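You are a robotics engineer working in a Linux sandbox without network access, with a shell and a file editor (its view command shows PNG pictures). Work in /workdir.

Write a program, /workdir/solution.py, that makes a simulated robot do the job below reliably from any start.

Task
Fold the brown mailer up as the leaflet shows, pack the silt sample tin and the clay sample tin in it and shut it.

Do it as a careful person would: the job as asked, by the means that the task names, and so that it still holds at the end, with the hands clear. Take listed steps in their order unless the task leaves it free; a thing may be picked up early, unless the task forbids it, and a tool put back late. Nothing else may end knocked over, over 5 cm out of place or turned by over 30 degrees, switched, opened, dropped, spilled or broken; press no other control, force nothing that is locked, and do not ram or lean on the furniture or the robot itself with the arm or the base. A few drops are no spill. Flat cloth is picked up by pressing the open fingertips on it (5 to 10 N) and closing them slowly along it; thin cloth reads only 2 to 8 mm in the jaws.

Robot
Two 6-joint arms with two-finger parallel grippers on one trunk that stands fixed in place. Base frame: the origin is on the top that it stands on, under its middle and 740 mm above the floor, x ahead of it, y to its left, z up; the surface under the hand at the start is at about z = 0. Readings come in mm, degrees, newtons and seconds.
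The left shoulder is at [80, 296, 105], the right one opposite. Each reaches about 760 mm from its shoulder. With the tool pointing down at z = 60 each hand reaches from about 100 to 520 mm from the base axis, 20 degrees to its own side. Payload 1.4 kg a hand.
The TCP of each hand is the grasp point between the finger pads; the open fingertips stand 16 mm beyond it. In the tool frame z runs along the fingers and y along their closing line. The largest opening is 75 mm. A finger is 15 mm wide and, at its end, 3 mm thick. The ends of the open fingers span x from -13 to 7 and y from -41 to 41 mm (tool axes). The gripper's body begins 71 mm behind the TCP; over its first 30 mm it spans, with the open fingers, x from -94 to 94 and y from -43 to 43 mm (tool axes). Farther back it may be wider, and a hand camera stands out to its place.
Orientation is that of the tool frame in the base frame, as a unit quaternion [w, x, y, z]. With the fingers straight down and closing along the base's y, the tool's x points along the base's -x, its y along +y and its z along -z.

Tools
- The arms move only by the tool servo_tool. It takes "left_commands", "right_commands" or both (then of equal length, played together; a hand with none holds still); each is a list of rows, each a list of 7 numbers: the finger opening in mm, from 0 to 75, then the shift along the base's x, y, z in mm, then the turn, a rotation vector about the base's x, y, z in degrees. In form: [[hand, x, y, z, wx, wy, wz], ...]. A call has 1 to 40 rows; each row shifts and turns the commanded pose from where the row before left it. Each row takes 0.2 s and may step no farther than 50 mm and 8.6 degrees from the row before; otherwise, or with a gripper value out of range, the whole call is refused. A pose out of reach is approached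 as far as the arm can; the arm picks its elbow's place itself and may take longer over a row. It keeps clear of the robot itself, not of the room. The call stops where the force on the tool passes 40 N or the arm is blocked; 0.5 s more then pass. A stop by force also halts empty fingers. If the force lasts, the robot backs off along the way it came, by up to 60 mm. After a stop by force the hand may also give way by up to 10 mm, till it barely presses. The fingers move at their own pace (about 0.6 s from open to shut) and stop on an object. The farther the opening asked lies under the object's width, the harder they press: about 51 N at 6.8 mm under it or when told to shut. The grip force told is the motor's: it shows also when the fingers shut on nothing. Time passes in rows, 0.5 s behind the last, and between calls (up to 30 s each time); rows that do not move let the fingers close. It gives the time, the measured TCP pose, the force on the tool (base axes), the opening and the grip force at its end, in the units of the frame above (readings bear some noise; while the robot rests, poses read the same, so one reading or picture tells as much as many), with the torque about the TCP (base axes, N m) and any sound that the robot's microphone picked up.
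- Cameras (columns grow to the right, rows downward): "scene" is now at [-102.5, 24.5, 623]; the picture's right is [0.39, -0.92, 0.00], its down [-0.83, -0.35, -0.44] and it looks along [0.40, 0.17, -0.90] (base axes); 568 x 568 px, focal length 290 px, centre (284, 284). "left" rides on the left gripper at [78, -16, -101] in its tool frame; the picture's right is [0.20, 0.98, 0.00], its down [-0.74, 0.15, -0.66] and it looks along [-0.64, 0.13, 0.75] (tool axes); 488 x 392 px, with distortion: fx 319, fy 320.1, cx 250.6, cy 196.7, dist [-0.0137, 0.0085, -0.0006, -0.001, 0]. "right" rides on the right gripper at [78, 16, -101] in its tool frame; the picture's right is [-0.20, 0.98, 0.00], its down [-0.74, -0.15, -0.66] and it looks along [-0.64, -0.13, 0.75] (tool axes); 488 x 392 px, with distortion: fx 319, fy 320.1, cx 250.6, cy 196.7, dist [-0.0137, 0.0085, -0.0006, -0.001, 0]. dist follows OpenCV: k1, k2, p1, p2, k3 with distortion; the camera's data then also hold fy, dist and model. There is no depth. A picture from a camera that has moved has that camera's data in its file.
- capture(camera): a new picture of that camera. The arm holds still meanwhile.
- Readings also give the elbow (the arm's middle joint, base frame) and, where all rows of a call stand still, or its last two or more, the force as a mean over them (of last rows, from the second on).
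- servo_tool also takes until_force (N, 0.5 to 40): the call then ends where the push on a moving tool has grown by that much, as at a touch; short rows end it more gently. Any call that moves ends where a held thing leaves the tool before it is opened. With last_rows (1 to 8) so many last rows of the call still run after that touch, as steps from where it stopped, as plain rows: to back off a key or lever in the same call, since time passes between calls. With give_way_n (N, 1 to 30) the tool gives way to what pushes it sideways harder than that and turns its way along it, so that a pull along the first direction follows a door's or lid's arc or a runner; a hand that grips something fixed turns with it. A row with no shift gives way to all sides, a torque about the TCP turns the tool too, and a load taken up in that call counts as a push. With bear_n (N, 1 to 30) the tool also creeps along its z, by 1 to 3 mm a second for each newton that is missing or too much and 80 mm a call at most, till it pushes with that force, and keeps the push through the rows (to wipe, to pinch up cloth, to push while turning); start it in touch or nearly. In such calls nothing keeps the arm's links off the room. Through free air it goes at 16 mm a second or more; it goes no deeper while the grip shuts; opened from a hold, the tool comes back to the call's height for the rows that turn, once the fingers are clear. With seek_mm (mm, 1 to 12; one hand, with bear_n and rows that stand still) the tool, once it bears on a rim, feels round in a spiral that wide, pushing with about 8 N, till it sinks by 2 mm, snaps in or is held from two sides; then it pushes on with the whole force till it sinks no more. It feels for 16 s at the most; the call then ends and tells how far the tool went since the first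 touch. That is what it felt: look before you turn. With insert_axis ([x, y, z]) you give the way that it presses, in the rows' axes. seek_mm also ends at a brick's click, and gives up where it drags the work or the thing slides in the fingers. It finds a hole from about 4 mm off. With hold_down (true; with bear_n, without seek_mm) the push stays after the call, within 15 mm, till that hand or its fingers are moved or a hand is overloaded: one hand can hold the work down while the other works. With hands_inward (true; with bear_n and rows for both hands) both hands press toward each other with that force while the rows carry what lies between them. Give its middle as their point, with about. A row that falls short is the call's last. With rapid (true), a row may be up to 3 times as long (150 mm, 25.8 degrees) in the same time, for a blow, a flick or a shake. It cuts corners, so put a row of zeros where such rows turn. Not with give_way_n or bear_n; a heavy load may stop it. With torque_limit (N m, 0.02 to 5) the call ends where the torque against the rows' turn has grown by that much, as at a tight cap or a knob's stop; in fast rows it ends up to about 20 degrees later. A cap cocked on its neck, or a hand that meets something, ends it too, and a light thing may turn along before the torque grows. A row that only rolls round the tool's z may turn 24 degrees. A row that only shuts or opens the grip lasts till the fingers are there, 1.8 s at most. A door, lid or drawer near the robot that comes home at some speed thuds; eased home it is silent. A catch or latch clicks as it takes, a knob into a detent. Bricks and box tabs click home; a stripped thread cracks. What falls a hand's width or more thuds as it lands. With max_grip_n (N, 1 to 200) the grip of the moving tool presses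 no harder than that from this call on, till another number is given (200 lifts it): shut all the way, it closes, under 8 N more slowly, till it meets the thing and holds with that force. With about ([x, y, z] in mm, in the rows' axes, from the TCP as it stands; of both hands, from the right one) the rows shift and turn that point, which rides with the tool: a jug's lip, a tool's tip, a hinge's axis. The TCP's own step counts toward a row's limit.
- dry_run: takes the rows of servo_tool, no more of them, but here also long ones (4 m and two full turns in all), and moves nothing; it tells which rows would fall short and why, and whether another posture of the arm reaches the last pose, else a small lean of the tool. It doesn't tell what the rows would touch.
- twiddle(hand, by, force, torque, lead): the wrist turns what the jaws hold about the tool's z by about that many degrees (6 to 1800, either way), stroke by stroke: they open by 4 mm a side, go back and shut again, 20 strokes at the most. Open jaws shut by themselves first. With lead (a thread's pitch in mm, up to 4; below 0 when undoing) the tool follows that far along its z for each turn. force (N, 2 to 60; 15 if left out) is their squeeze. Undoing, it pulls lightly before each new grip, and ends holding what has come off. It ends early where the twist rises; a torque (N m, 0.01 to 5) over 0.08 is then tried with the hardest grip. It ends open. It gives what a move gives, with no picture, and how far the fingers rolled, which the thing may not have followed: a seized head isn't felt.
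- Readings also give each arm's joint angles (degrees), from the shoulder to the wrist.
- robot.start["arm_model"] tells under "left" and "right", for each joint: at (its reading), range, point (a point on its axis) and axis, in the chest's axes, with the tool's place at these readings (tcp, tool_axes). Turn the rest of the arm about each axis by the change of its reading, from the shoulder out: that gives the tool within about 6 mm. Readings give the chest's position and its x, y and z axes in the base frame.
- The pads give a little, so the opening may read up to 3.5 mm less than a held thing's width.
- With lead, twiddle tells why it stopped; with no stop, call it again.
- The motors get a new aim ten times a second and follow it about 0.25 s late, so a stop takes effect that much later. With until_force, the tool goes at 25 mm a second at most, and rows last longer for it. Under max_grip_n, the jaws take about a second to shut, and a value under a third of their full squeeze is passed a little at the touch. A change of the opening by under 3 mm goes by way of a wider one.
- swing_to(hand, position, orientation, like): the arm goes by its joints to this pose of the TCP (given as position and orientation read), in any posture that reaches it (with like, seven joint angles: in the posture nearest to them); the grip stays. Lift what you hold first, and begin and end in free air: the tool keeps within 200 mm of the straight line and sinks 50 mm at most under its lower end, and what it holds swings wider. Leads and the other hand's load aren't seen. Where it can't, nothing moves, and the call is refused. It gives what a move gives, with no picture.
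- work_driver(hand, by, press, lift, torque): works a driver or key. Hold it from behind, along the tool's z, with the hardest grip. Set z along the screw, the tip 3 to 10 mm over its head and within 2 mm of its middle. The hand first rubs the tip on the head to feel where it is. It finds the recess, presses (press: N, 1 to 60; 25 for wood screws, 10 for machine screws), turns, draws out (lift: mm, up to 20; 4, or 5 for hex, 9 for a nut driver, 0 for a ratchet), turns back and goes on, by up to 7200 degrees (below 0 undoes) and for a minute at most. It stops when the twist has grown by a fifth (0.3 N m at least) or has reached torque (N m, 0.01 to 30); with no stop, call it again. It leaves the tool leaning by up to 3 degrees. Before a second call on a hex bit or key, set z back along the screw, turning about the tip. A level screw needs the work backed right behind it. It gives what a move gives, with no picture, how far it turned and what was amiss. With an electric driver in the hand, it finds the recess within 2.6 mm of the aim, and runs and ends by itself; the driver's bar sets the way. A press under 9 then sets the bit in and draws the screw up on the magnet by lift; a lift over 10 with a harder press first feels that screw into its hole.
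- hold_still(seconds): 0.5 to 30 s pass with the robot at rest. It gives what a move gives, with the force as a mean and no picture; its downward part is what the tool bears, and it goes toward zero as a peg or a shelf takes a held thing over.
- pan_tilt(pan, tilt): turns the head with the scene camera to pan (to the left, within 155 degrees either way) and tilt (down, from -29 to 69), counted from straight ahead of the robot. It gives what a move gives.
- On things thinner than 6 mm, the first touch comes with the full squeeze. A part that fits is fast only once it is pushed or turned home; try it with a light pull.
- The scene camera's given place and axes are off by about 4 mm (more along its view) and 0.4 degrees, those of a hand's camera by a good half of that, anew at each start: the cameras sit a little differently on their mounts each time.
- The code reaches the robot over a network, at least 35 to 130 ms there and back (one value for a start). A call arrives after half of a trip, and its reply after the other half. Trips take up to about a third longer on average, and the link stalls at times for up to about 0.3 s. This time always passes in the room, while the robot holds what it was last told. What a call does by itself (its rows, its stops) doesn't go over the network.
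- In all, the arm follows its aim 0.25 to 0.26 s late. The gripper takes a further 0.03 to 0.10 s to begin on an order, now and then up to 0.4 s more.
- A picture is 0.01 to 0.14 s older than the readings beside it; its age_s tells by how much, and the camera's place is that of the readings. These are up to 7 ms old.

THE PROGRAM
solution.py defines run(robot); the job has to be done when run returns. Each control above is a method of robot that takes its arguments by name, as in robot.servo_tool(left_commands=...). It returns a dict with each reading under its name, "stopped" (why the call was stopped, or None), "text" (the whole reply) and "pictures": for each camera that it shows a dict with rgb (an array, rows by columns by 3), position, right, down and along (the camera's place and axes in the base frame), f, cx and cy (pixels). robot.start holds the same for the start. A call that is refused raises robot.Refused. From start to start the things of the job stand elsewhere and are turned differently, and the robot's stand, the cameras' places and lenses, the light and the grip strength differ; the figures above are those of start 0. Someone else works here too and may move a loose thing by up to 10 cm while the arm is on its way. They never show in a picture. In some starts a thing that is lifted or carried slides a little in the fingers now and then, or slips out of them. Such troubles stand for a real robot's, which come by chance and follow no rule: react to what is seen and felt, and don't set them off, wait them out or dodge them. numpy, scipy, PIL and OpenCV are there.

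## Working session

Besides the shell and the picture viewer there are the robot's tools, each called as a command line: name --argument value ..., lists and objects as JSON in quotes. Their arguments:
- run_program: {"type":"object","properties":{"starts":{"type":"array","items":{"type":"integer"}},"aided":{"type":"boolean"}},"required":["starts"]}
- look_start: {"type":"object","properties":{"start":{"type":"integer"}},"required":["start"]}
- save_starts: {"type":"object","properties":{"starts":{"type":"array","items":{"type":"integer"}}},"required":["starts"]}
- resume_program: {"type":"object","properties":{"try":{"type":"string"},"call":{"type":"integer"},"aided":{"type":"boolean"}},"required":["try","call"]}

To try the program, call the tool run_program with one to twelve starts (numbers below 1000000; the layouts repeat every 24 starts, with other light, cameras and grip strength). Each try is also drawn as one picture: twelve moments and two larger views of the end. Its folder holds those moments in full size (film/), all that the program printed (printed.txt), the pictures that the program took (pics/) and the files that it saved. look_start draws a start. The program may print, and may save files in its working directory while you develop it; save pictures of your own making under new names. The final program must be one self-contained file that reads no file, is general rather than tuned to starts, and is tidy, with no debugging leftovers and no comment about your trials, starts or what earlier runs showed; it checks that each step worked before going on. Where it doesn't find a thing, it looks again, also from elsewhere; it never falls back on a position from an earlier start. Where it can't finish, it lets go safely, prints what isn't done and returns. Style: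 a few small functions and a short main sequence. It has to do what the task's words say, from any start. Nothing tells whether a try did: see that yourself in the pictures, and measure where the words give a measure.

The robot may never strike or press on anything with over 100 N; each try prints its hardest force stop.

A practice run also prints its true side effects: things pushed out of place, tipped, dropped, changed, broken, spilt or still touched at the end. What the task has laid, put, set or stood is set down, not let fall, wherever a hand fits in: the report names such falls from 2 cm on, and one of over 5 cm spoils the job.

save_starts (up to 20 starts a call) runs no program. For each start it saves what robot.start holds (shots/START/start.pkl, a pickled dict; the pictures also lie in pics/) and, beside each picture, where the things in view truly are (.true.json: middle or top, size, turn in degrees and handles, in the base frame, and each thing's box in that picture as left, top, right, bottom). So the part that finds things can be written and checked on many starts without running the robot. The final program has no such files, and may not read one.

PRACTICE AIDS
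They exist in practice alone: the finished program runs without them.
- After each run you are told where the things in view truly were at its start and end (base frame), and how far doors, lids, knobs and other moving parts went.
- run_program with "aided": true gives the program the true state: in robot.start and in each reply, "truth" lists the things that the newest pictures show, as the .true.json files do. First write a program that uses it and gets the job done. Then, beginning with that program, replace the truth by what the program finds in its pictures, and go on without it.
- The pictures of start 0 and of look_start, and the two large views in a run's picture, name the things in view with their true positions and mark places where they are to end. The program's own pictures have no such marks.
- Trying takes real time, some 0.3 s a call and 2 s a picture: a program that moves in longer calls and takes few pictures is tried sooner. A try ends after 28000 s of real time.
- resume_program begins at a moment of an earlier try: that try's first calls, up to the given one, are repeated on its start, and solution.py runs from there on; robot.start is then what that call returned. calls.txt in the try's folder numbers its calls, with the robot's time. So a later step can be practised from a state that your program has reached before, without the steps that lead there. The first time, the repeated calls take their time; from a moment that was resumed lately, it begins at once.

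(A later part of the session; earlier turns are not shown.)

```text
trouble 2 115 Trouble('a sample tin is not seen') ['clear_table:1269', 'search_tins:1192']  @232,-369,-23
trouble 2 158 Trouble('a sample tin is not seen') ['clear_table:1269', 'search_tins:1192']  @232,-369,-23
trouble 3 247 Trouble('the leaflet does not slide') ['make_room:1320', 'slide_leaflet:1312']  @232,-369,-23
ALL OK 1470.1 front=89 back=91 lid=90 flap=89 lfea=90 lbea=90 lwi=97 lwa=90 lri=82 lli=97 rfea=90 rbea=90 rwi=97 rwa=90 rri=83 rli=97 @213,-43,-94

start 109: the program ran to its end; ended at 19 s after 21 calls; force stops 0; side effects: none; picture: runs/091_start109/film.png
truly, at the start (base frame, mm): brown mailer middle [139.0, -136.0, 2.0], turned 72.0 degrees; silt sample tin middle [51.0, -484.0, 12.0], turned -137.0 degrees; brown mailer inside top [135.0, -135.0, 3.0], turned 72.0 degrees; clay sample tin middle [84.0, 113.0, 12.0], turned 32.0 degrees; brown mailer left front ear middle [181.0, -264.0, 2.0], turned to -0.0 degrees (shut 90.0, open 0.0); brown mailer front wall middle [216.0, -161.0, 2.0], turned to 0.0 degrees (shut 90.0, open 0.0); brown mailer right front ear middle [249.0, -58.0, 2.0], turned to -0.0 degrees (shut 90.0, open 0.0); brown mailer left outer wall middle [102.0, -246.0, 2.0], turned to -0.0 degrees (shut 90.0, open 0.0); brown mailer left wall top middle [93.0, -275.0, 2.0], turned to 0.0 degrees (shut 90.0, open 0.0); brown mailer left inner wall middle [83.0, -304.0, 2.0], turned to 0.0 degrees (shut 90.0, open 0.0); brown mailer right inner wall middle [194.0, 33.0, 2.0], turned to 0.0 degrees (shut 90.0, open 0.0); brown mailer right outer wall middle [175.0, -26.0, 2.0], turned to -0.0 degrees (shut 90.0, open 0.0); brown mailer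 right wall top middle [184.0, 4.0, 2.0], turned to 0.0 degrees (shut 90.0, open 0.0); brown mailer left back ear middle [29.0, -214.0, 2.0], turned to 0.0 degrees (shut 90.0, open 0.0); brown mailer back wall middle [61.0, -110.0, 2.0], turned to -0.0 degrees (shut 90.0, open 0.0); brown mailer right back ear middle [96.0, -8.0, 2.0], turned to 0.0 degrees (shut 90.0, open 0.0)
truly, at the end (base frame, mm): brown mailer middle [139.0, -136.0, 2.0], turned 72.0 degrees; silt sample tin middle [51.0, -484.0, 12.0], turned -137.0 degrees; brown mailer inside top [135.0, -135.0, 3.0], turned 72.0 degrees; clay sample tin middle [84.0, 113.0, 12.0], turned 32.0 degrees; brown mailer front wall middle [216.0, -161.0, 2.0], turned to 0.0 degrees (shut 90.0, open 0.0); brown mailer left front ear middle [181.0, -264.0, 2.0], turned to -0.0 degrees (shut 90.0, open 0.0); brown mailer right front ear middle [249.0, -58.0, 2.0], turned to -0.0 degrees (shut 90.0, open 0.0); brown mailer left outer wall middle [102.0, -246.0, 2.0], turned to -0.0 degrees (shut 90.0, open 0.0); brown mailer left wall top middle [93.0, -275.0, 2.0], turned to 0.0 degrees (shut 90.0, open 0.0); brown mailer left inner wall middle [83.0, -304.0, 2.0], turned to 0.0 degrees (shut 90.0, open 0.0); brown mailer right inner wall middle [194.0, 33.0, 2.0], turned to 0.0 degrees (shut 90.0, open 0.0); brown mailer right outer wall middle [175.0, -26.0, 2.0], turned to -0.0 degrees (shut 90.0, open 0.0); brown mailer right wall top middle [184.0, 4.0, 2.0], turned to 0.0 degrees (shut 90.0, open 0.0); brown mailer left back ear middle [29.0, -214.0, 2.0], turned to 0.0 degrees (shut 90.0, open 0.0); brown mailer back wall middle [61.0, -110.0, 2.0], turned to -0.0 degrees (shut 90.0, open 0.0); brown mailer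 right back ear middle [96.0, -8.0, 2.0], turned to 0.0 degrees (shut 90.0, open 0.0)
truly, parts that move: brown mailer left front ear turns from 90 (shut) to 0 (open) degrees: -0 at the start, -0 to -0 on the way, -0 at the end; brown mailer front wall turns from 90 (shut) to 0 (open) degrees: 0 at the start, 0 to 0 on the way, 0 at the end; brown mailer right front ear turns from 90 (shut) to 0 (open) degrees: -0 at the start, -0 to -0 on the way, -0 at the end; brown mailer left outer wall turns from 90 (shut) to 0 (open) degrees: -0 at the start, -0 to -0 on the way, -0 at the end; brown mailer left wall top turns from 90 (shut) to 0 (open) degrees: 0 at the start, 0 to 0 on the way, 0 at the end; brown mailer left inner wall turns from 90 (shut) to 0 (open) degrees: 0 at the start, 0 to 0 on the way, 0 at the end; brown mailer right inner wall turns from 90 (shut) to 0 (open) degrees: 0 at the start, 0 to 0 on the way, 0 at the end; brown mailer right outer wall turns from 90 (shut) to 0 (open) degrees: -0 at the start, -0 to -0 on the way, -0 at the end
trouble 1 13 Trouble('the mailer is not made out') ['learn_errors:1147', 'look:983']  @139,-136,72
trouble 1 15 Trouble('the mailer is not made out') ['learn_errors:1147', 'look:983']  @139,-136,72
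trouble 1 17 Trouble('the mailer is not made out') ['learn_errors:1147', 'look:983']  @139,-136,72
trouble 1 19 Trouble('the mailer is not made out') ['learn_errors:1147', 'look:983']  @139,-136,72
FAILED 1 Trouble(Trouble('the mailer is not made out')) ['persist:2027']  @139,-136,72

start 115: the program ran to its end; ended at 1406 s after 751 calls; force stops 1, the hardest at 41 N; side effects: none; picture: runs/091_start115/film.png
truly, at the start (base frame, mm): brown mailer middle [146.0, 71.0, 2.0], turned 103.0 degrees; silt sample tin middle [2.0, -144.0, 12.0], turned -56.0 degrees; brown mailer inside top [142.0, 70.0, 3.0], turned 103.0 degrees; clay sample tin middle [217.0, 324.0, 12.0], turned -33.0 degrees; brown mailer right front ear middle [200.0, 194.0, 2.0], turned to -0.0 degrees (shut 90.0, open 0.0); brown mailer front wall middle [225.0, 89.0, 2.0], turned to 0.0 degrees (shut 90.0, open 0.0); brown mailer left inner wall middle [184.0, -102.0, 2.0], turned to 0.0 degrees (shut 90.0, open 0.0); brown mailer right inner wall middle [107.0, 244.0, 2.0], turned to 0.0 degrees (shut 90.0, open 0.0); brown mailer right wall top middle [114.0, 214.0, 2.0], turned to 0.0 degrees (shut 90.0, open 0.0); brown mailer right outer wall middle [120.0, 184.0, 2.0], turned to -0.0 degrees (shut 90.0, open 0.0); brown mailer left wall top middle [178.0, -72.0, 2.0], turned to 0.0 degrees (shut 90.0, open 0.0); brown mailer left front ear middle [248.0, -17.0, 2.0], turned to -0.0 degrees (shut 90.0, open 0.0); brown mailer left outer wall middle [171.0, -42.0, 2.0], turned to -0.0 degrees (shut 90.0, open 0.0); brown mailer right back ear middle [44.0, 159.0, 2.0], turned to 0.0 degrees (shut 90.0, open 0.0); brown mailer left back ear middle [91.0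, -53.0, 2.0], turned to 0.0 degrees (shut 90.0, open 0.0); brown mailer back wall middle [66.0, 53.0, 2.0], turned to -0.0 degrees (shut 90.0, open 0.0)
truly, at the end (base frame, mm): clay sample tin middle [196.0, -82.0, 15.0], turned -41.0 degrees; brown mailer right wall top middle [196.0, -135.0, 57.0], turned to 80.4 degrees (shut 90.0, open 0.0); brown mailer right outer wall middle [196.0, -139.0, 29.0], turned to 89.6 degrees (shut 90.0, open 0.0); brown mailer right inner wall middle [196.0, -132.0, 31.0], turned to 98.8 degrees (shut 90.0, open 0.0); brown mailer lid middle [202.0, -50.0, 54.0], turned to 91.1 degrees (shut 90.0, open 0.0); brown mailer left wall top middle [207.0, 35.0, 57.0], turned to 81.4 degrees (shut 90.0, open 0.0); brown mailer left outer wall middle [207.0, 38.0, 29.0], turned to 89.6 degrees (shut 90.0, open 0.0); brown mailer left inner wall middle [207.0, 31.0, 31.0], turned to 97.8 degrees (shut 90.0, open 0.0); brown mailer front wall middle [147.0, -47.0, 29.0], turned to 89.0 degrees (shut 90.0, open 0.0)
truly, parts that move: brown mailer right front ear turns from 90 (shut) to 0 (open) degrees: -0 at the start, -56.8 to 165.8 on the way, 89.5 at the end; brown mailer front wall turns from 90 (shut) to 0 (open) degrees: 0 at the start, -0.2 to 154.2 on the way, 89 at the end; brown mailer left inner wall turns from 90 (shut) to 0 (open) degrees: 0 at the start, 0 to 110.1 on the way, 97.8 at the end; brown mailer right inner wall turns from 90 (shut) to 0 (open) degrees: 0 at the start, 0 to 110.7 on the way, 98.8 at the end; brown mailer right wall top turns from 90 (shut) to 0 (open) degrees: 0 at the start, -0.1 to 83.8 on the way, 80.4 at the end; brown mailer right outer wall turns from 90 (shut) to 0 (open) degrees: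 -0 at the start, -0 to 90.7 on the way, 89.6 at the end; brown mailer left wall top turns from 90 (shut) to 0 (open) degrees: 0 at the start, -0.9 to 86.6 on the way, 81.4 at the end; brown mailer left front ear turns from 90 (shut) to 0 (open) degrees: -0 at the start, -31 to 96.2 on the way, 89.5 at the end
trouble 6 357 Trouble('the back panel does not stay folded') ['lift_lid:1758', 'check:1709'] back=18 rwi=25 @98,-2,-99
trouble 8 459 Trouble('stopped in row 5 (left hand): the force on the tool passed its limit at 41 N (the readings are from after the s ['raise_back:1840', 'pin_down:1721', 'pin:780'] front=89 back=44 lfea=-31 rfea=-31 rwi=28 @159,1,-89
ALL OK 1406.0 front=89 back=91 lid=91 flap=88 lfea=90 lbea=90 lwi=96 lwa=90 lri=81 lli=98 rfea=90 rbea=90 rwi=96 rwa=90 rri=80 rli=99 @202,-50,-94

start 97: the program ran to its end; ended at 1342 s after 688 calls; force stops 0; side effects: none; picture: runs/091_start97/film.png
truly, at the start (base frame, mm): brown mailer middle [149.0, 128.0, 2.0], turned 117.0 degrees; silt sample tin middle [187.0, -176.0, 12.0], turned -10.0 degrees; brown mailer inside top [146.0, 126.0, 3.0], turned 117.0 degrees; clay sample tin middle [101.0, 555.0, 12.0], turned 125.0 degrees; brown mailer front wall middle [221.0, 165.0, 2.0], turned to 0.0 degrees (shut 90.0, open 0.0); brown mailer right front ear middle [170.0, 261.0, 2.0], turned to -0.0 degrees (shut 90.0, open 0.0); brown mailer left front ear middle [270.0, 68.0, 2.0], turned to -0.0 degrees (shut 90.0, open 0.0); brown mailer right outer wall middle [96.0, 231.0, 2.0], turned to -0.0 degrees (shut 90.0, open 0.0); brown mailer left inner wall middle [231.0, -30.0, 2.0], turned to 0.0 degrees (shut 90.0, open 0.0); brown mailer right wall top middle [82.0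, 258.0, 2.0], turned to 0.0 degrees (shut 90.0, open 0.0); brown mailer right inner wall middle [68.0, 285.0, 2.0], turned to 0.0 degrees (shut 90.0, open 0.0); brown mailer left outer wall middle [203.0, 25.0, 2.0], turned to -0.0 degrees (shut 90.0, open 0.0); brown mailer left wall top middle [217.0, -3.0, 2.0], turned to 0.0 degrees (shut 90.0, open 0.0); brown mailer back wall middle [77.0, 90.0, 2.0], turned to -0.0 degrees (shut 90.0, open 0.0); brown mailer right back ear middle [28.0, 187.0, 2.0], turned to 0.0 degrees (shut 90.0, open 0.0); brown mailer left back ear middle [128.0, -5.0, 2.0], turned to 0.0 degrees (shut 90.0, open 0.0)
truly, at the end (base frame, mm): clay sample tin middle [205.0, -72.0, 15.0], turned -151.0 degrees; brown mailer right wall top middle [203.0, -127.0, 57.0], turned to 80.4 degrees (shut 90.0, open 0.0); brown mailer right inner wall middle [203.0, -123.0, 31.0], turned to 98.8 degrees (shut 90.0, open 0.0); brown mailer left wall top middle [216.0, 43.0, 57.0], turned to 80.8 degrees (shut 90.0, open 0.0); brown mailer lid middle [210.0, -42.0, 55.0], turned to 90.5 degrees (shut 90.0, open 0.0); brown mailer left inner wall middle [216.0, 39.0, 31.0], turned to 98.4 degrees (shut 90.0, open 0.0); brown mailer front wall middle [155.0, -38.0, 29.0], turned to 89.0 degrees (shut 90.0, open 0.0)
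truly, parts that move: brown mailer front wall turns from 90 (shut) to 0 (open) degrees: 0 at the start, -0.2 to 157.7 on the way, 89 at the end; brown mailer right front ear turns from 90 (shut) to 0 (open) degrees: -0 at the start, -68.3 to 93.1 on the way, 89.5 at the end; brown mailer left front ear turns from 90 (shut) to 0 (open) degrees: -0 at the start, -68.3 to 154.8 on the way, 89.5 at the end; brown mailer right outer wall turns from 90 (shut) to 0 (open) degrees: -0 at the start, -0 to 90.6 on the way, 89.6 at the end; brown mailer left inner wall turns from 90 (shut) to 0 (open) degrees: 0 at the start, -0.5 to 108.3 on the way, 98.4 at the end; brown mailer right wall top turns from 90 (shut) to 0 (open) degrees: 0 at the start, -0.1 to 80.6 on the way, 80.4 at the end; brown mailer right inner wall turns from 90 (shut) to 0 (open) degrees: 0 at the start, 0 to 110.5 on the way, 98.8 at the end; brown mailer left outer wall turns from 90 (shut) to 0 (open) degrees: -0 at the start, -0.1 to 90.6 on the way, 89.5 at the end
ALL OK 1341.3 front=89 back=91 lid=90 flap=89 lfea=90 lbea=90 lwi=97 lwa=90 lri=81 lli=98 rfea=90 rbea=90 rwi=97 rwa=90 rri=80 rli=99 @210,-42,-94

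start 99: the program ran to its end; ended at 268 s after 239 calls; force stops 0; side effects: none; picture: runs/091_start99/film.png
truly, at the start (base frame, mm): brown mailer middle [132.0, 124.0, 2.0], turned 99.0 degrees; silt sample tin middle [77.0, -143.0, 12.0], turned 152.0 degrees; brown mailer inside top [128.0, 123.0, 3.0], turned 99.0 degrees; clay sample tin middle [155.0, 450.0, 12.0], turned -6.0 degrees; brown mailer right front ear middle [195.0, 243.0, 2.0], turned to -0.0 degrees (shut 90.0, open 0.0); brown mailer front wall middle [213.0, 136.0, 2.0], turned to 0.0 degrees (shut 90.0, open 0.0); brown mailer right outer wall middle [115.0, 238.0, 2.0], turned to -0.0 degrees (shut 90.0, open 0.0); brown mailer right wall top middle [110.0, 269.0, 2.0], turned to 0.0 degrees (shut 90.0, open 0.0); brown mailer right inner wall middle [105.0, 299.0, 2.0], turned to 0.0 degrees (shut 90.0, open 0.0); brown mailer left front ear middle [228.0, 29.0, 2.0], turned to -0.0 degrees (shut 90.0, open 0.0); brown mailer left inner wall middle [160.0, -51.0, 2.0], turned to 0.0 degrees (shut 90.0, open 0.0); brown mailer left wall top middle [155.0, -21.0, 2.0], turned to 0.0 degrees (shut 90.0, open 0.0); brown mailer right back ear middle [36.0, 219.0, 2.0], turned to 0.0 degrees (shut 90.0, open 0.0); brown mailer left outer wall middle [150.0, 9.0, 2.0], turned to -0.0 degrees (shut 90.0, open 0.0); brown mailer back wall middle [52.0, 111.0, 2.0], turned to -0.0 degrees (shut 90.0, open 0.0)
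truly, at the end (base frame, mm): brown mailer middle [132.0, 124.0, 2.0], turned 99.0 degrees; silt sample tin middle [77.0, -143.0, 12.0], turned 152.0 degrees; brown mailer inside top [128.0, 123.0, 3.0], turned 99.0 degrees; clay sample tin middle [155.0, 450.0, 12.0], turned -6.0 degrees; brown mailer right front ear middle [195.0, 243.0, 2.0], turned to 0.0 degrees (shut 90.0, open 0.0); brown mailer front wall middle [213.0, 136.0, 2.0], turned to 0.0 degrees (shut 90.0, open 0.0); brown mailer right outer wall middle [115.0, 238.0, 2.0], turned to 0.0 degrees (shut 90.0, open 0.0); brown mailer right wall top middle [110.0, 269.0, 2.0], turned to -0.0 degrees (shut 90.0, open 0.0); brown mailer right inner wall middle [105.0, 299.0, 2.0], turned to -0.0 degrees (shut 90.0, open 0.0); brown mailer left front ear middle [228.0, 29.0, 2.0], turned to 0.0 degrees (shut 90.0, open 0.0); brown mailer left inner wall middle [160.0, -51.0, 2.0], turned to 0.0 degrees (shut 90.0, open 0.0); brown mailer right back ear middle [36.0, 219.0, 2.0], turned to 0.0 degrees (shut 90.0, open 0.0); brown mailer left wall top middle [155.0, -21.0, 2.0], turned to -0.0 degrees (shut 90.0, open 0.0); brown mailer left outer wall middle [150.0, 9.0, 2.0], turned to -0.0 degrees (shut 90.0, open 0.0); brown mailer back wall middle [52.0, 111.0, 2.0], turned to -0.0 degrees (shut 90.0, open 0.0); brown mailer left back ear middle [70.0, 4.0, 2.0], turned to -0.0 degrees (shut 90.0, open 0.0)
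truly, parts that move: brown mailer right front ear turns from 90 (shut) to 0 (open) degrees: -0 at the start, -0 to -0 on the way, 0 at the end; brown mailer front wall turns from 90 (shut) to 0 (open) degrees: 0 at the start, 0 to 0 on the way, 0 at the end; brown mailer right outer wall turns from 90 (shut) to 0 (open) degrees: -0 at the start, -0 to -0 on the way, 0 at the end; brown mailer right wall top turns from 90 (shut) to 0 (open) degrees: 0 at the start, 0 to 0 on the way, -0 at the end; brown mailer right inner wall turns from 90 (shut) to 0 (open) degrees: 0 at the start, 0 to 0 on the way, -0 at the end; brown mailer left front ear turns from 90 (shut) to 0 (open) degrees: -0 at the start, -0 to -0 on the way, 0 at the end; brown mailer left inner wall turns from 90 (shut) to 0 (open) degrees: 0 at the start, 0 to 0 on the way, 0 at the end; brown mailer left wall top turns from 90 (shut) to 0 (open) degrees: 0 at the start, 0 to 0 on the way, -0 at the end
trouble 2 126 Trouble('a sample tin is not seen') ['clear_table:1269', 'search_tins:1192']  @132,124,99
trouble 2 163 Trouble('a sample tin is not seen') ['clear_table:1269', 'search_tins:1192']  @132,124,99
trouble 2 200 Trouble('a sample tin is not seen') ['clear_table:1269', 'search_tins:1192']  @132,124,99
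trouble 2 237 Trouble('a sample tin is not seen') ['clear_table:1269', 'search_tins:1192']  @132,124,99
FAILED 2 Trouble(Trouble('a sample tin is not seen')) ['persist:2027']  @132,124,99

start 104: the program ran to its end; ended at 1469 s after 809 calls; force stops 0; side effects: none; picture: runs/091_start104/film.png
truly, at the start (base frame, mm): brown mailer middle [150.0, 152.0, 2.0], turned 84.0 degrees; silt sample tin middle [86.0, -136.0, 12.0], turned 38.0 degrees; brown mailer inside top [147.0, 152.0, 3.0], turned 84.0 degrees; clay sample tin middle [164.0, 529.0, 12.0], turned 160.0 degrees; brown mailer right front ear middle [242.0, 251.0, 2.0], turned to -0.0 degrees (shut 90.0, open 0.0); brown mailer front wall middle [231.0, 143.0, 2.0], turned to 0.0 degrees (shut 90.0, open 0.0); brown mailer right inner wall middle [170.0, 328.0, 2.0], turned to 0.0 degrees (shut 90.0, open 0.0); brown mailer right wall top middle [167.0, 298.0, 2.0], turned to 0.0 degrees (shut 90.0, open 0.0); brown mailer right outer wall middle [163.0, 267.0, 2.0], turned to -0.0 degrees (shut 90.0, open 0.0); brown mailer right back ear middle [83.0, 269.0, 2.0], turned to 0.0 degrees (shut 90.0, open 0.0); brown mailer left front ear middle [218.0, 35.0, 2.0], turned to -0.0 degrees (shut 90.0, open 0.0); brown mailer back wall middle [69.0, 161.0, 2.0], turned to -0.0 degrees (shut 90.0, open 0.0); brown mailer left outer wall middle [138.0, 37.0, 2.0], turned to -0.0 degrees (shut 90.0, open 0.0); brown mailer left inner wall middle [131.0, -24.0, 2.0], turned to 0.0 degrees (shut 90.0, open 0.0); brown mailer left wall top middle [134.0, 6.0, 2.0], turned to 0.0 degrees (shut 90.0, open 0.0); brown mailer right lid wing middle [0.0, 266.0, 2.0], turned to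 0.0 degrees (shut 90.0, open 0.0)
truly, at the end (base frame, mm): clay sample tin middle [212.0, -73.0, 15.0], turned 115.0 degrees; brown mailer right wall top middle [209.0, -133.0, 57.0], turned to 82.6 degrees (shut 90.0, open 0.0); brown mailer right inner wall middle [210.0, -129.0, 30.0], turned to 96.6 degrees (shut 90.0, open 0.0); brown mailer lid middle [216.0, -48.0, 54.0], turned to 91.0 degrees (shut 90.0, open 0.0); brown mailer left wall top middle [222.0, 37.0, 57.0], turned to 82.1 degrees (shut 90.0, open 0.0); brown mailer left outer wall middle [222.0, 41.0, 29.0], turned to 89.5 degrees (shut 90.0, open 0.0); brown mailer left inner wall middle [221.0, 34.0, 30.0], turned to 97.0 degrees (shut 90.0, open 0.0); brown mailer front wall middle [161.0, -44.0, 29.0], turned to 89.0 degrees (shut 90.0, open 0.0)
truly, parts that move: brown mailer right front ear turns from 90 (shut) to 0 (open) degrees: -0 at the start, -72.8 to 156.4 on the way, 89.5 at the end; brown mailer front wall turns from 90 (shut) to 0 (open) degrees: 0 at the start, -0.1 to 159.2 on the way, 89 at the end; brown mailer right inner wall turns from 90 (shut) to 0 (open) degrees: 0 at the start, 0 to 101.1 on the way, 96.6 at the end; brown mailer right wall top turns from 90 (shut) to 0 (open) degrees: 0 at the start, -0.1 to 83.1 on the way, 82.6 at the end; brown mailer right outer wall turns from 90 (shut) to 0 (open) degrees: -0 at the start, -0.1 to 90.6 on the way, 89.5 at the end; brown mailer right back ear turns from 90 (shut) to 0 (open) degrees: 0 at the start, -50.9 to 159.5 on the way, 89.5 at the end; brown mailer left front ear turns from 90 (shut) to 0 (open) degrees: -0 at the start, -72.8 to 160.1 on the way, 89.5 at the end; brown mailer back wall turns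 from 90 (shut) to 0 (open) degrees: -0 at the start, -0 to 153.9 on the way, 91.4 at the end
trouble 4 222 Trouble('an arm fell short') ['lay_blank:1461', 'push_blank:1437', 'follow:737']  @174,-155,-26
trouble 6 438 Trouble('the back panel does not stay folded') ['lift_lid:1758', 'check:1709'] back=13 rwi=28 @105,-6,-96
ALL OK 1468.6 front=89 back=91 lid=91 flap=89 lfea=90 lbea=90 lwi=96 lwa=90 lri=82 lli=97 rfea=90 rbea=90 rwi=96 rwa=90 rri=83 rli=97 @216,-48,-94

start 105: the program ran to its end; ended at 320 s after 250 calls; force stops 0; side effects: none; picture: runs/091_start105/film.png
truly, at the start (base frame, mm): brown mailer middle [153.0, 145.0, 2.0], turned 99.0 degrees; silt sample tin middle [54.0, -87.0, 12.0], turned -30.0 degrees; brown mailer inside top [149.0, 145.0, 3.0], turned 99.0 degrees; clay sample tin middle [170.0, 471.0, 12.0], turned 89.0 degrees; brown mailer right front ear middle [215.0, 265.0, 2.0], turned to -0.0 degrees (shut 90.0, open 0.0); brown mailer front wall middle [234.0, 158.0, 2.0], turned to 0.0 degrees (shut 90.0, open 0.0); brown mailer right outer wall middle [135.0, 260.0, 2.0], turned to -0.0 degrees (shut 90.0, open 0.0); brown mailer right wall top middle [130.0, 291.0, 2.0], turned to 0.0 degrees (shut 90.0, open 0.0); brown mailer right inner wall middle [125.0, 320.0, 2.0], turned to 0.0 degrees (shut 90.0, open 0.0); brown mailer left front ear middle [250.0, 51.0, 2.0], turned to -0.0 degrees (shut 90.0, open 0.0); brown mailer left inner wall middle [181.0, -29.0, 2.0], turned to 0.0 degrees (shut 90.0, open 0.0); brown mailer right back ear middle [57.0, 240.0, 2.0], turned to 0.0 degrees (shut 90.0, open 0.0); brown mailer left outer wall middle [172.0, 31.0, 2.0], turned to -0.0 degrees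 (shut 90.0, open 0.0); brown mailer back wall middle [73.0, 133.0, 2.0], turned to -0.0 degrees (shut 90.0, open 0.0); brown mailer left wall top middle [177.0, 0.0, 2.0], turned to 0.0 degrees (shut 90.0, open 0.0); brown mailer left back ear middle [91.0, 26.0, 2.0], turned to 0.0 degrees (shut 90.0, open 0.0)
truly, at the end (base frame, mm): brown mailer middle [153.0, 145.0, 2.0], turned 99.0 degrees; silt sample tin middle [54.0, -87.0, 12.0], turned -30.0 degrees; brown mailer inside top [149.0, 145.0, 3.0], turned 99.0 degrees; clay sample tin middle [170.0, 471.0, 12.0], turned 89.0 degrees; brown mailer right front ear middle [215.0, 265.0, 2.0], turned to 0.0 degrees (shut 90.0, open 0.0); brown mailer front wall middle [234.0, 158.0, 2.0], turned to 0.0 degrees (shut 90.0, open 0.0); brown mailer right outer wall middle [135.0, 260.0, 2.0], turned to 0.0 degrees (shut 90.0, open 0.0); brown mailer right wall top middle [130.0, 291.0, 2.0], turned to 0.0 degrees (shut 90.0, open 0.0); brown mailer right inner wall middle [125.0, 320.0, 2.0], turned to 0.0 degrees (shut 90.0, open 0.0); brown mailer left front ear middle [250.0, 51.0, 2.0], turned to -0.0 degrees (shut 90.0, open 0.0); brown mailer left inner wall middle [181.0, -29.0, 2.0], turned to 0.0 degrees (shut 90.0, open 0.0); brown mailer right back ear middle [57.0, 240.0, 2.0], turned to 0.0 degrees (shut 90.0, open 0.0); brown mailer left outer wall middle [172.0, 31.0, 2.0], turned to -0.0 degrees (shut 90.0, open 0.0); brown mailer back wall middle [73.0, 133.0, 2.0], turned to 0.0 degrees (shut 90.0, open 0.0); brown mailer left wall top middle [177.0, 0.0, 2.0], turned to -0.0 degrees (shut 90.0, open 0.0); brown mailer left back ear middle [91.0, 26.0, 2.0], turned to 0.0 degrees (shut 90.0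, open 0.0)
truly, parts that move: brown mailer right front ear turns from 90 (shut) to 0 (open) degrees: -0 at the start, -0 to -0 on the way, 0 at the end; brown mailer front wall turns from 90 (shut) to 0 (open) degrees: 0 at the start, 0 to 0 on the way, 0 at the end; brown mailer right outer wall turns from 90 (shut) to 0 (open) degrees: -0 at the start, -0 to -0 on the way, 0 at the end; brown mailer right wall top turns from 90 (shut) to 0 (open) degrees: 0 at the start, 0 to 0 on the way, 0 at the end; brown mailer right inner wall turns from 90 (shut) to 0 (open) degrees: 0 at the start, 0 to 0 on the way, 0 at the end; brown mailer left front ear turns from 90 (shut) to 0 (open) degrees: -0 at the start, -0 to -0 on the way, -0 at the end; brown mailer left inner wall turns from 90 (shut) to 0 (open) degrees: 0 at the start, 0 to 0.1 on the way, 0 at the end; brown mailer right back ear turns from 90 (shut) to 0 (open) degrees: 0 at the start, 0 to 0 on the way, 0 at the end
trouble 2 127 Trouble('a sample tin is not seen') ['clear_table:1269', 'search_tins:1192']  @153,145,99
trouble 2 164 Trouble('a sample tin is not seen') ['clear_table:1269', 'search_tins:1192']  @153,145,99
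trouble 2 206 Trouble('a sample tin is not seen') ['clear_table:1269', 'search_tins:1192']  @153,145,99
trouble 2 248 Trouble('a sample tin is not seen') ['clear_table:1269', 'search_tins:1192']  @153,145,99
FAILED 2 Trouble(Trouble('a sample tin is not seen')) ['persist:2027']  @153,145,99

start 100: the program ran to its end; ended at 1361 s after 708 calls; force stops 0; side effects: none; picture: runs/091_start100/film.png
truly, at the start (base frame, mm): brown mailer middle [158.0, 119.0, 2.0], turned 103.0 degrees; silt sample tin middle [8.0, -101.0, 12.0], turned -104.0 degrees; brown mailer inside top [154.0, 119.0, 3.0], turned 103.0 degrees; clay sample tin middle [16.0, 486.0, 12.0], turned 4.0 degrees; brown mailer right front ear middle [212.0, 243.0, 2.0], turned to -0.0 degrees (shut 90.0, open 0.0); brown mailer front wall middle [237.0, 138.0, 2.0], turned to 0.0 degrees (shut 90.0, open 0.0); brown mailer right outer wall middle [132.0, 232.0, 2.0], turned to -0.0 degrees (shut 90.0, open 0.0); brown mailer right wall top middle [125.0, 262.0, 2.0], turned to 0.0 degrees (shut 90.0, open 0.0); brown mailer right inner wall middle [118.0, 292.0, 2.0], turned to 0.0 degrees (shut 90.0, open 0.0); brown mailer left front ear middle [261.0, 32.0, 2.0], turned to -0.0 degrees (shut 90.0, open 0.0); brown mailer left inner wall middle [198.0, -53.0, 2.0], turned to 0.0 degrees (shut 90.0, open 0.0); brown mailer left wall top middle [191.0, -24.0, 2.0], turned to 0.0 degrees (shut 90.0, open 0.0); brown mailer right back ear middle [56.0, 207.0, 2.0], turned to 0.0 degrees (shut 90.0, open 0.0); brown mailer left outer wall middle [184.0, 6.0, 2.0], turned to -0.0 degrees (shut 90.0, open 0.0); brown mailer back wall middle [79.0, 101.0, 2.0], turned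 to -0.0 degrees (shut 90.0, open 0.0); brown mailer left back ear middle [105.0, -4.0, 2.0], turned to 0.0 degrees (shut 90.0, open 0.0)
truly, at the end (base frame, mm): brown mailer middle [268.0, -85.0, 2.0], turned -97.0 degrees; silt sample tin middle [272.0, -58.0, 15.0], turned 120.0 degrees; brown mailer inside top [272.0, -86.0, 3.0], turned -97.0 degrees; clay sample tin middle [265.0, -117.0, 15.0], turned 137.0 degrees; brown mailer right wall top middle [257.0, -170.0, 57.0], turned to 79.9 degrees (shut 90.0, open 0.0); brown mailer tuck flap middle [246.0, -82.0, 139.0], turned to 75.1 degrees (shut 90.0, open 0.0); brown mailer right inner wall middle [258.0, -166.0, 31.0], turned to 99.2 degrees (shut 90.0, open 0.0); brown mailer left lid wing middle [288.0, -12.0, 92.0], turned to 97.1 degrees (shut 90.0, open 0.0); brown mailer front wall middle [215.0, -78.0, 29.0], turned to 91.4 degrees (shut 90.0, open 0.0); brown mailer left wall top middle [279.0, -1.0, 57.0], turned to 79.3 degrees (shut 90.0, open 0.0); brown mailer left inner wall middle [278.0, -4.0, 31.0], turned to 99.8 degrees (shut 90.0, open 0.0)
truly, parts that move: brown mailer right front ear turns from 90 (shut) to 0 (open) degrees: -0 at the start, -73.4 to 150.2 on the way, 89.5 at the end; brown mailer front wall turns from 90 (shut) to 0 (open) degrees: 0 at the start, -0.2 to 159.3 on the way, 91.4 at the end; brown mailer right outer wall turns from 90 (shut) to 0 (open) degrees: -0 at the start, -0 to 90.6 on the way, 89.6 at the end; brown mailer right wall top turns from 90 (shut) to 0 (open) degrees: 0 at the start, -0.1 to 84 on the way, 79.9 at the end; brown mailer right inner wall turns from 90 (shut) to 0 (open) degrees: 0 at the start, 0 to 110.6 on the way, 99.2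 at the end; brown mailer left front ear turns from 90 (shut) to 0 (open) degrees: -0 at the start, -41.7 to 94.7 on the way, 89.5 at the end; brown mailer left inner wall turns from 90 (shut) to 0 (open) degrees: 0 at the start, 0 to 111 on the way, 99.8 at the end; brown mailer left wall top turns from 90 (shut) to 0 (open) degrees: 0 at the start, -0.9 to 83.3 on the way, 79.3 at the end
trouble 6 324 Trouble('the back panel does not stay folded') ['lift_lid:1758', 'check:1709'] back=15 rwi=27 @116,15,-95
ALL OK 1360.5 front=91 back=89 lid=32 flap=75 lfea=90 lbea=89 lwi=97 lwa=90 lri=79 lli=100 rfea=90 rbea=89 rwi=96 rwa=90 rri=80 rli=99 @268,-85,-97

start 98: the program ran to its end; ended at 1168 s after 594 calls; force stops 0; side effects: none; picture: runs/091_start98/film.png
truly, at the start (base frame, mm): brown mailer middle [149.0, -141.0, 2.0], turned -102.0 degrees; silt sample tin middle [100.0, 114.0, 12.0], turned 135.0 degrees; brown mailer inside top [153.0, -142.0, 3.0], turned -102.0 degrees; clay sample tin middle [172.0, -481.0, 12.0], turned -159.0 degrees; mailer leaflet middle [522.0, -202.0, 133.0], turned -81.0 degrees; brown mailer tuck flap middle [381.0, -192.0, 2.0], turned to -0.0 degrees (shut 90.0, open 0.0); brown mailer right lid wing middle [287.0, -270.0, 2.0], turned to 0.0 degrees (shut 90.0, open 0.0); brown mailer lid middle [307.0, -176.0, 2.0], turned to -0.0 degrees (shut 90.0, open 0.0); brown mailer right back ear middle [204.0, -264.0, 2.0], turned to 0.0 degrees (shut 90.0, open 0.0); brown mailer back wall middle [229.0, -158.0, 2.0], turned to -0.0 degrees (shut 90.0, open 0.0); brown mailer left lid wing middle [328.0, -81.0, 2.0], turned to 0.0 degrees (shut 90.0, open 0.0); brown mailer right outer wall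 middle [124.0, -254.0, 2.0], turned to -0.0 degrees (shut 90.0, open 0.0); brown mailer right wall top middle [117.0, -284.0, 2.0], turned to 0.0 degrees (shut 90.0, open 0.0); brown mailer left back ear middle [251.0, -52.0, 2.0], turned to 0.0 degrees (shut 90.0, open 0.0); brown mailer right inner wall middle [111.0, -314.0, 2.0], turned to 0.0 degrees (shut 90.0, open 0.0); brown mailer left inner wall middle [187.0, 32.0, 2.0], turned to 0.0 degrees (shut 90.0, open 0.0)
truly, at the end (base frame, mm): silt sample tin middle [202.0, -76.0, 15.0], turned 110.0 degrees; brown mailer right wall top middle [201.0, -131.0, 57.0], turned to 80.5 degrees (shut 90.0, open 0.0); mailer leaflet middle [522.0, -202.0, 133.0], turned -81.0 degrees; brown mailer right inner wall middle [201.0, -127.0, 31.0], turned to 98.7 degrees (shut 90.0, open 0.0); brown mailer left wall top middle [215.0, 39.0, 57.0], turned to 82.0 degrees (shut 90.0, open 0.0); brown mailer lid middle [208.0, -46.0, 54.0], turned to 91.0 degrees (shut 90.0, open 0.0); brown mailer left outer wall middle [215.0, 42.0, 29.0], turned to 89.5 degrees (shut 90.0, open 0.0); brown mailer left inner wall middle [214.0, 35.0, 30.0], turned to 97.1 degrees (shut 90.0, open 0.0); brown mailer front wall middle [153.0, -42.0, 29.0], turned to 89.0 degrees (shut 90.0, open 0.0)
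truly, parts that move: brown mailer tuck flap turns from 90 (shut) to 0 (open) degrees: -0 at the start, -0 to 137.1 on the way, 88.6 at the end; brown mailer right lid wing turns from 90 (shut) to 0 (open) degrees: 0 at the start, -33.8 to 164.7 on the way, 96.6 at the end; brown mailer lid turns from 90 (shut) to 0 (open) degrees: -0 at the start, -4.1 to 91.1 on the way, 91 at the end; brown mailer right back ear turns from 90 (shut) to 0 (open) degrees: 0 at the start, -47.9 to 158.7 on the way, 89.5 at the end; brown mailer back wall turns from 90 (shut) to 0 (open) degrees: -0 at the start, -0.1 to 153.1 on the way, 91.4 at the end; brown mailer left lid wing turns from 90 (shut) to 0 (open) degrees: 0 at the start, 0 to 164.5 on the way, 95.7 at the end; brown mailer right outer wall turns from 90 (shut) to 0 (open) degrees: -0 at the start, -0 to 90.7 on the way, 89.6 at the end; brown mailer right wall top turns from 90 (shut) to 0 (open) degrees: 0 at the start, 0 to 84.6 on the way, 80.5 at the end
ALL OK 1167.9 front=89 back=91 lid=91 flap=89 lfea=90 lbea=90 lwi=96 lwa=90 lri=82 lli=97 rfea=90 rbea=90 rwi=97 rwa=90 rri=80 rli=99 @208,-46,-95

start 103: the program ran to its end; ended at 1380 s after 673 calls; force stops 0; side effects: none; picture: runs/091_start103/film.png
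truly, at the start (base frame, mm): brown mailer middle [148.0, 104.0, 2.0], turned -87.0 degrees; silt sample tin middle [97.0, 475.0, 12.0], turned 119.0 degrees; brown mailer inside top [152.0, 104.0, 3.0], turned -87.0 degrees; clay sample tin middle [288.0, -111.0, 12.0], turned -25.0 degrees; brown mailer left lid wing middle [305.0, 209.0, 2.0], turned to 0.0 degrees (shut 90.0, open 0.0); brown mailer tuck flap middle [385.0, 117.0, 2.0], turned to -0.0 degrees (shut 90.0, open 0.0); brown mailer left back ear middle [222.0, 217.0, 2.0], turned to 0.0 degrees (shut 90.0, open 0.0); mailer leaflet middle [511.0, 92.0, 133.0], turned -92.0 degrees; brown mailer lid middle [309.0, 113.0, 2.0], turned to -0.0 degrees (shut 90.0, open 0.0); brown mailer back wall middle [230.0, 108.0, 2.0], turned to -0.0 degrees (shut 90.0, open 0.0); brown mailer left inner wall middle [139.0, 281.0, 2.0], turned to 0.0 degrees (shut 90.0, open 0.0); brown mailer left wall top middle [140.0, 251.0, 2.0], turned to 0.0 degrees (shut 90.0, open 0.0); brown mailer left outer wall middle [142.0, 220.0, 2.0], turned to -0.0 degrees (shut 90.0, open 0.0); brown mailer right lid wing middle [315.0, 16.0, 2.0], turned to 0.0 degrees (shut 90.0, open 0.0); brown mailer right inner wall middle [157.0, -73.0, 2.0], turned to 0.0 degrees (shut 90.0, open 0.0); brown mailer right back ear middle [234.0, 0.0, 2.0], turned to 0.0 degrees (shut 90.0, open 0.0)
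truly, at the end (base frame, mm): silt sample tin middle [206.0, -74.0, 15.0], turned -105.0 degrees; brown mailer right wall top middle [206.0, -131.0, 57.0], turned to 80.0 degrees (shut 90.0, open 0.0); brown mailer right inner wall middle [206.0, -127.0, 31.0], turned to 99.2 degrees (shut 90.0, open 0.0); brown mailer lid middle [213.0, -46.0, 58.0], turned to 87.3 degrees (shut 90.0, open 0.0); brown mailer left wall top middle [219.0, 39.0, 57.0], turned to 81.7 degrees (shut 90.0, open 0.0); mailer leaflet middle [511.0, 92.0, 133.0], turned -92.0 degrees; brown mailer left inner wall middle [219.0, 36.0, 31.0], turned to 97.4 degrees (shut 90.0, open 0.0); brown mailer tuck flap middle [161.0, -42.0, 35.0], turned to 92.2 degrees (shut 90.0, open 0.0); brown mailer front wall middle [158.0, -41.0, 29.0], turned to 89.0 degrees (shut 90.0, open 0.0)
truly, parts that move: brown mailer left lid wing turns from 90 (shut) to 0 (open) degrees: 0 at the start, 0 to 162 on the way, 95.8 at the end; brown mailer tuck flap turns from 90 (shut) to 0 (open) degrees: -0 at the start, -1 to 112.6 on the way, 92.2 at the end; brown mailer left back ear turns from 90 (shut) to 0 (open) degrees: 0 at the start, -73 to 156 on the way, 89.5 at the end; brown mailer lid turns from 90 (shut) to 0 (open) degrees: -0 at the start, -9.4 to 91.1 on the way, 87.3 at the end; brown mailer back wall turns from 90 (shut) to 0 (open) degrees: -0 at the start, -0 to 158.8 on the way, 91.4 at the end; brown mailer left inner wall turns from 90 (shut) to 0 (open) degrees: 0 at the start, 0 to 104 on the way, 97.4 at the end; brown mailer left wall top turns from 90 (shut) to 0 (open) degrees: 0 at the start, -0.9 to 85.2 on the way, 81.7 at the end; brown mailer left outer wall turns from 90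 (shut) to 0 (open) degrees: -0 at the start, -0.2 to 90.6 on the way, 89.6 at the end
trouble 9 372 Trouble('a right ear jams') ['fold_ears:1878', 'push_ear:1864'] front=91 back=81 lfea=-36 lbea=-41 rfea=86 rbea=90 rwi=26 @223,35,-93
trouble 9 391 Trouble('a right ear jams') ['fold_ears:1878', 'push_ear:1864'] front=91 back=81 lfea=-36 lbea=-39 rfea=86 rbea=90 rwi=26 @223,36,-93
trouble 9 410 Trouble('a right ear jams') ['fold_ears:1878', 'push_ear:1864'] front=91 back=81 lfea=-36 lbea=-39 rfea=86 rbea=90 rwi=26 @222,36,-93
trouble 10 475 Trouble('a left ear jams') ['fold_ears:1878', 'push_ear:1864'] front=90 back=76 lfea=84 lbea=93 rfea=103 rbea=90 rwi=-5 @218,-37,-87
ALL OK 1380.3 front=89 back=91 lid=87 flap=92 lfea=90 lbea=90 lwi=96 lwa=90 lri=82 lli=97 rfea=90 rbea=90 rwi=96 rwa=90 rri=80 rli=99 @213,-46,-94
```

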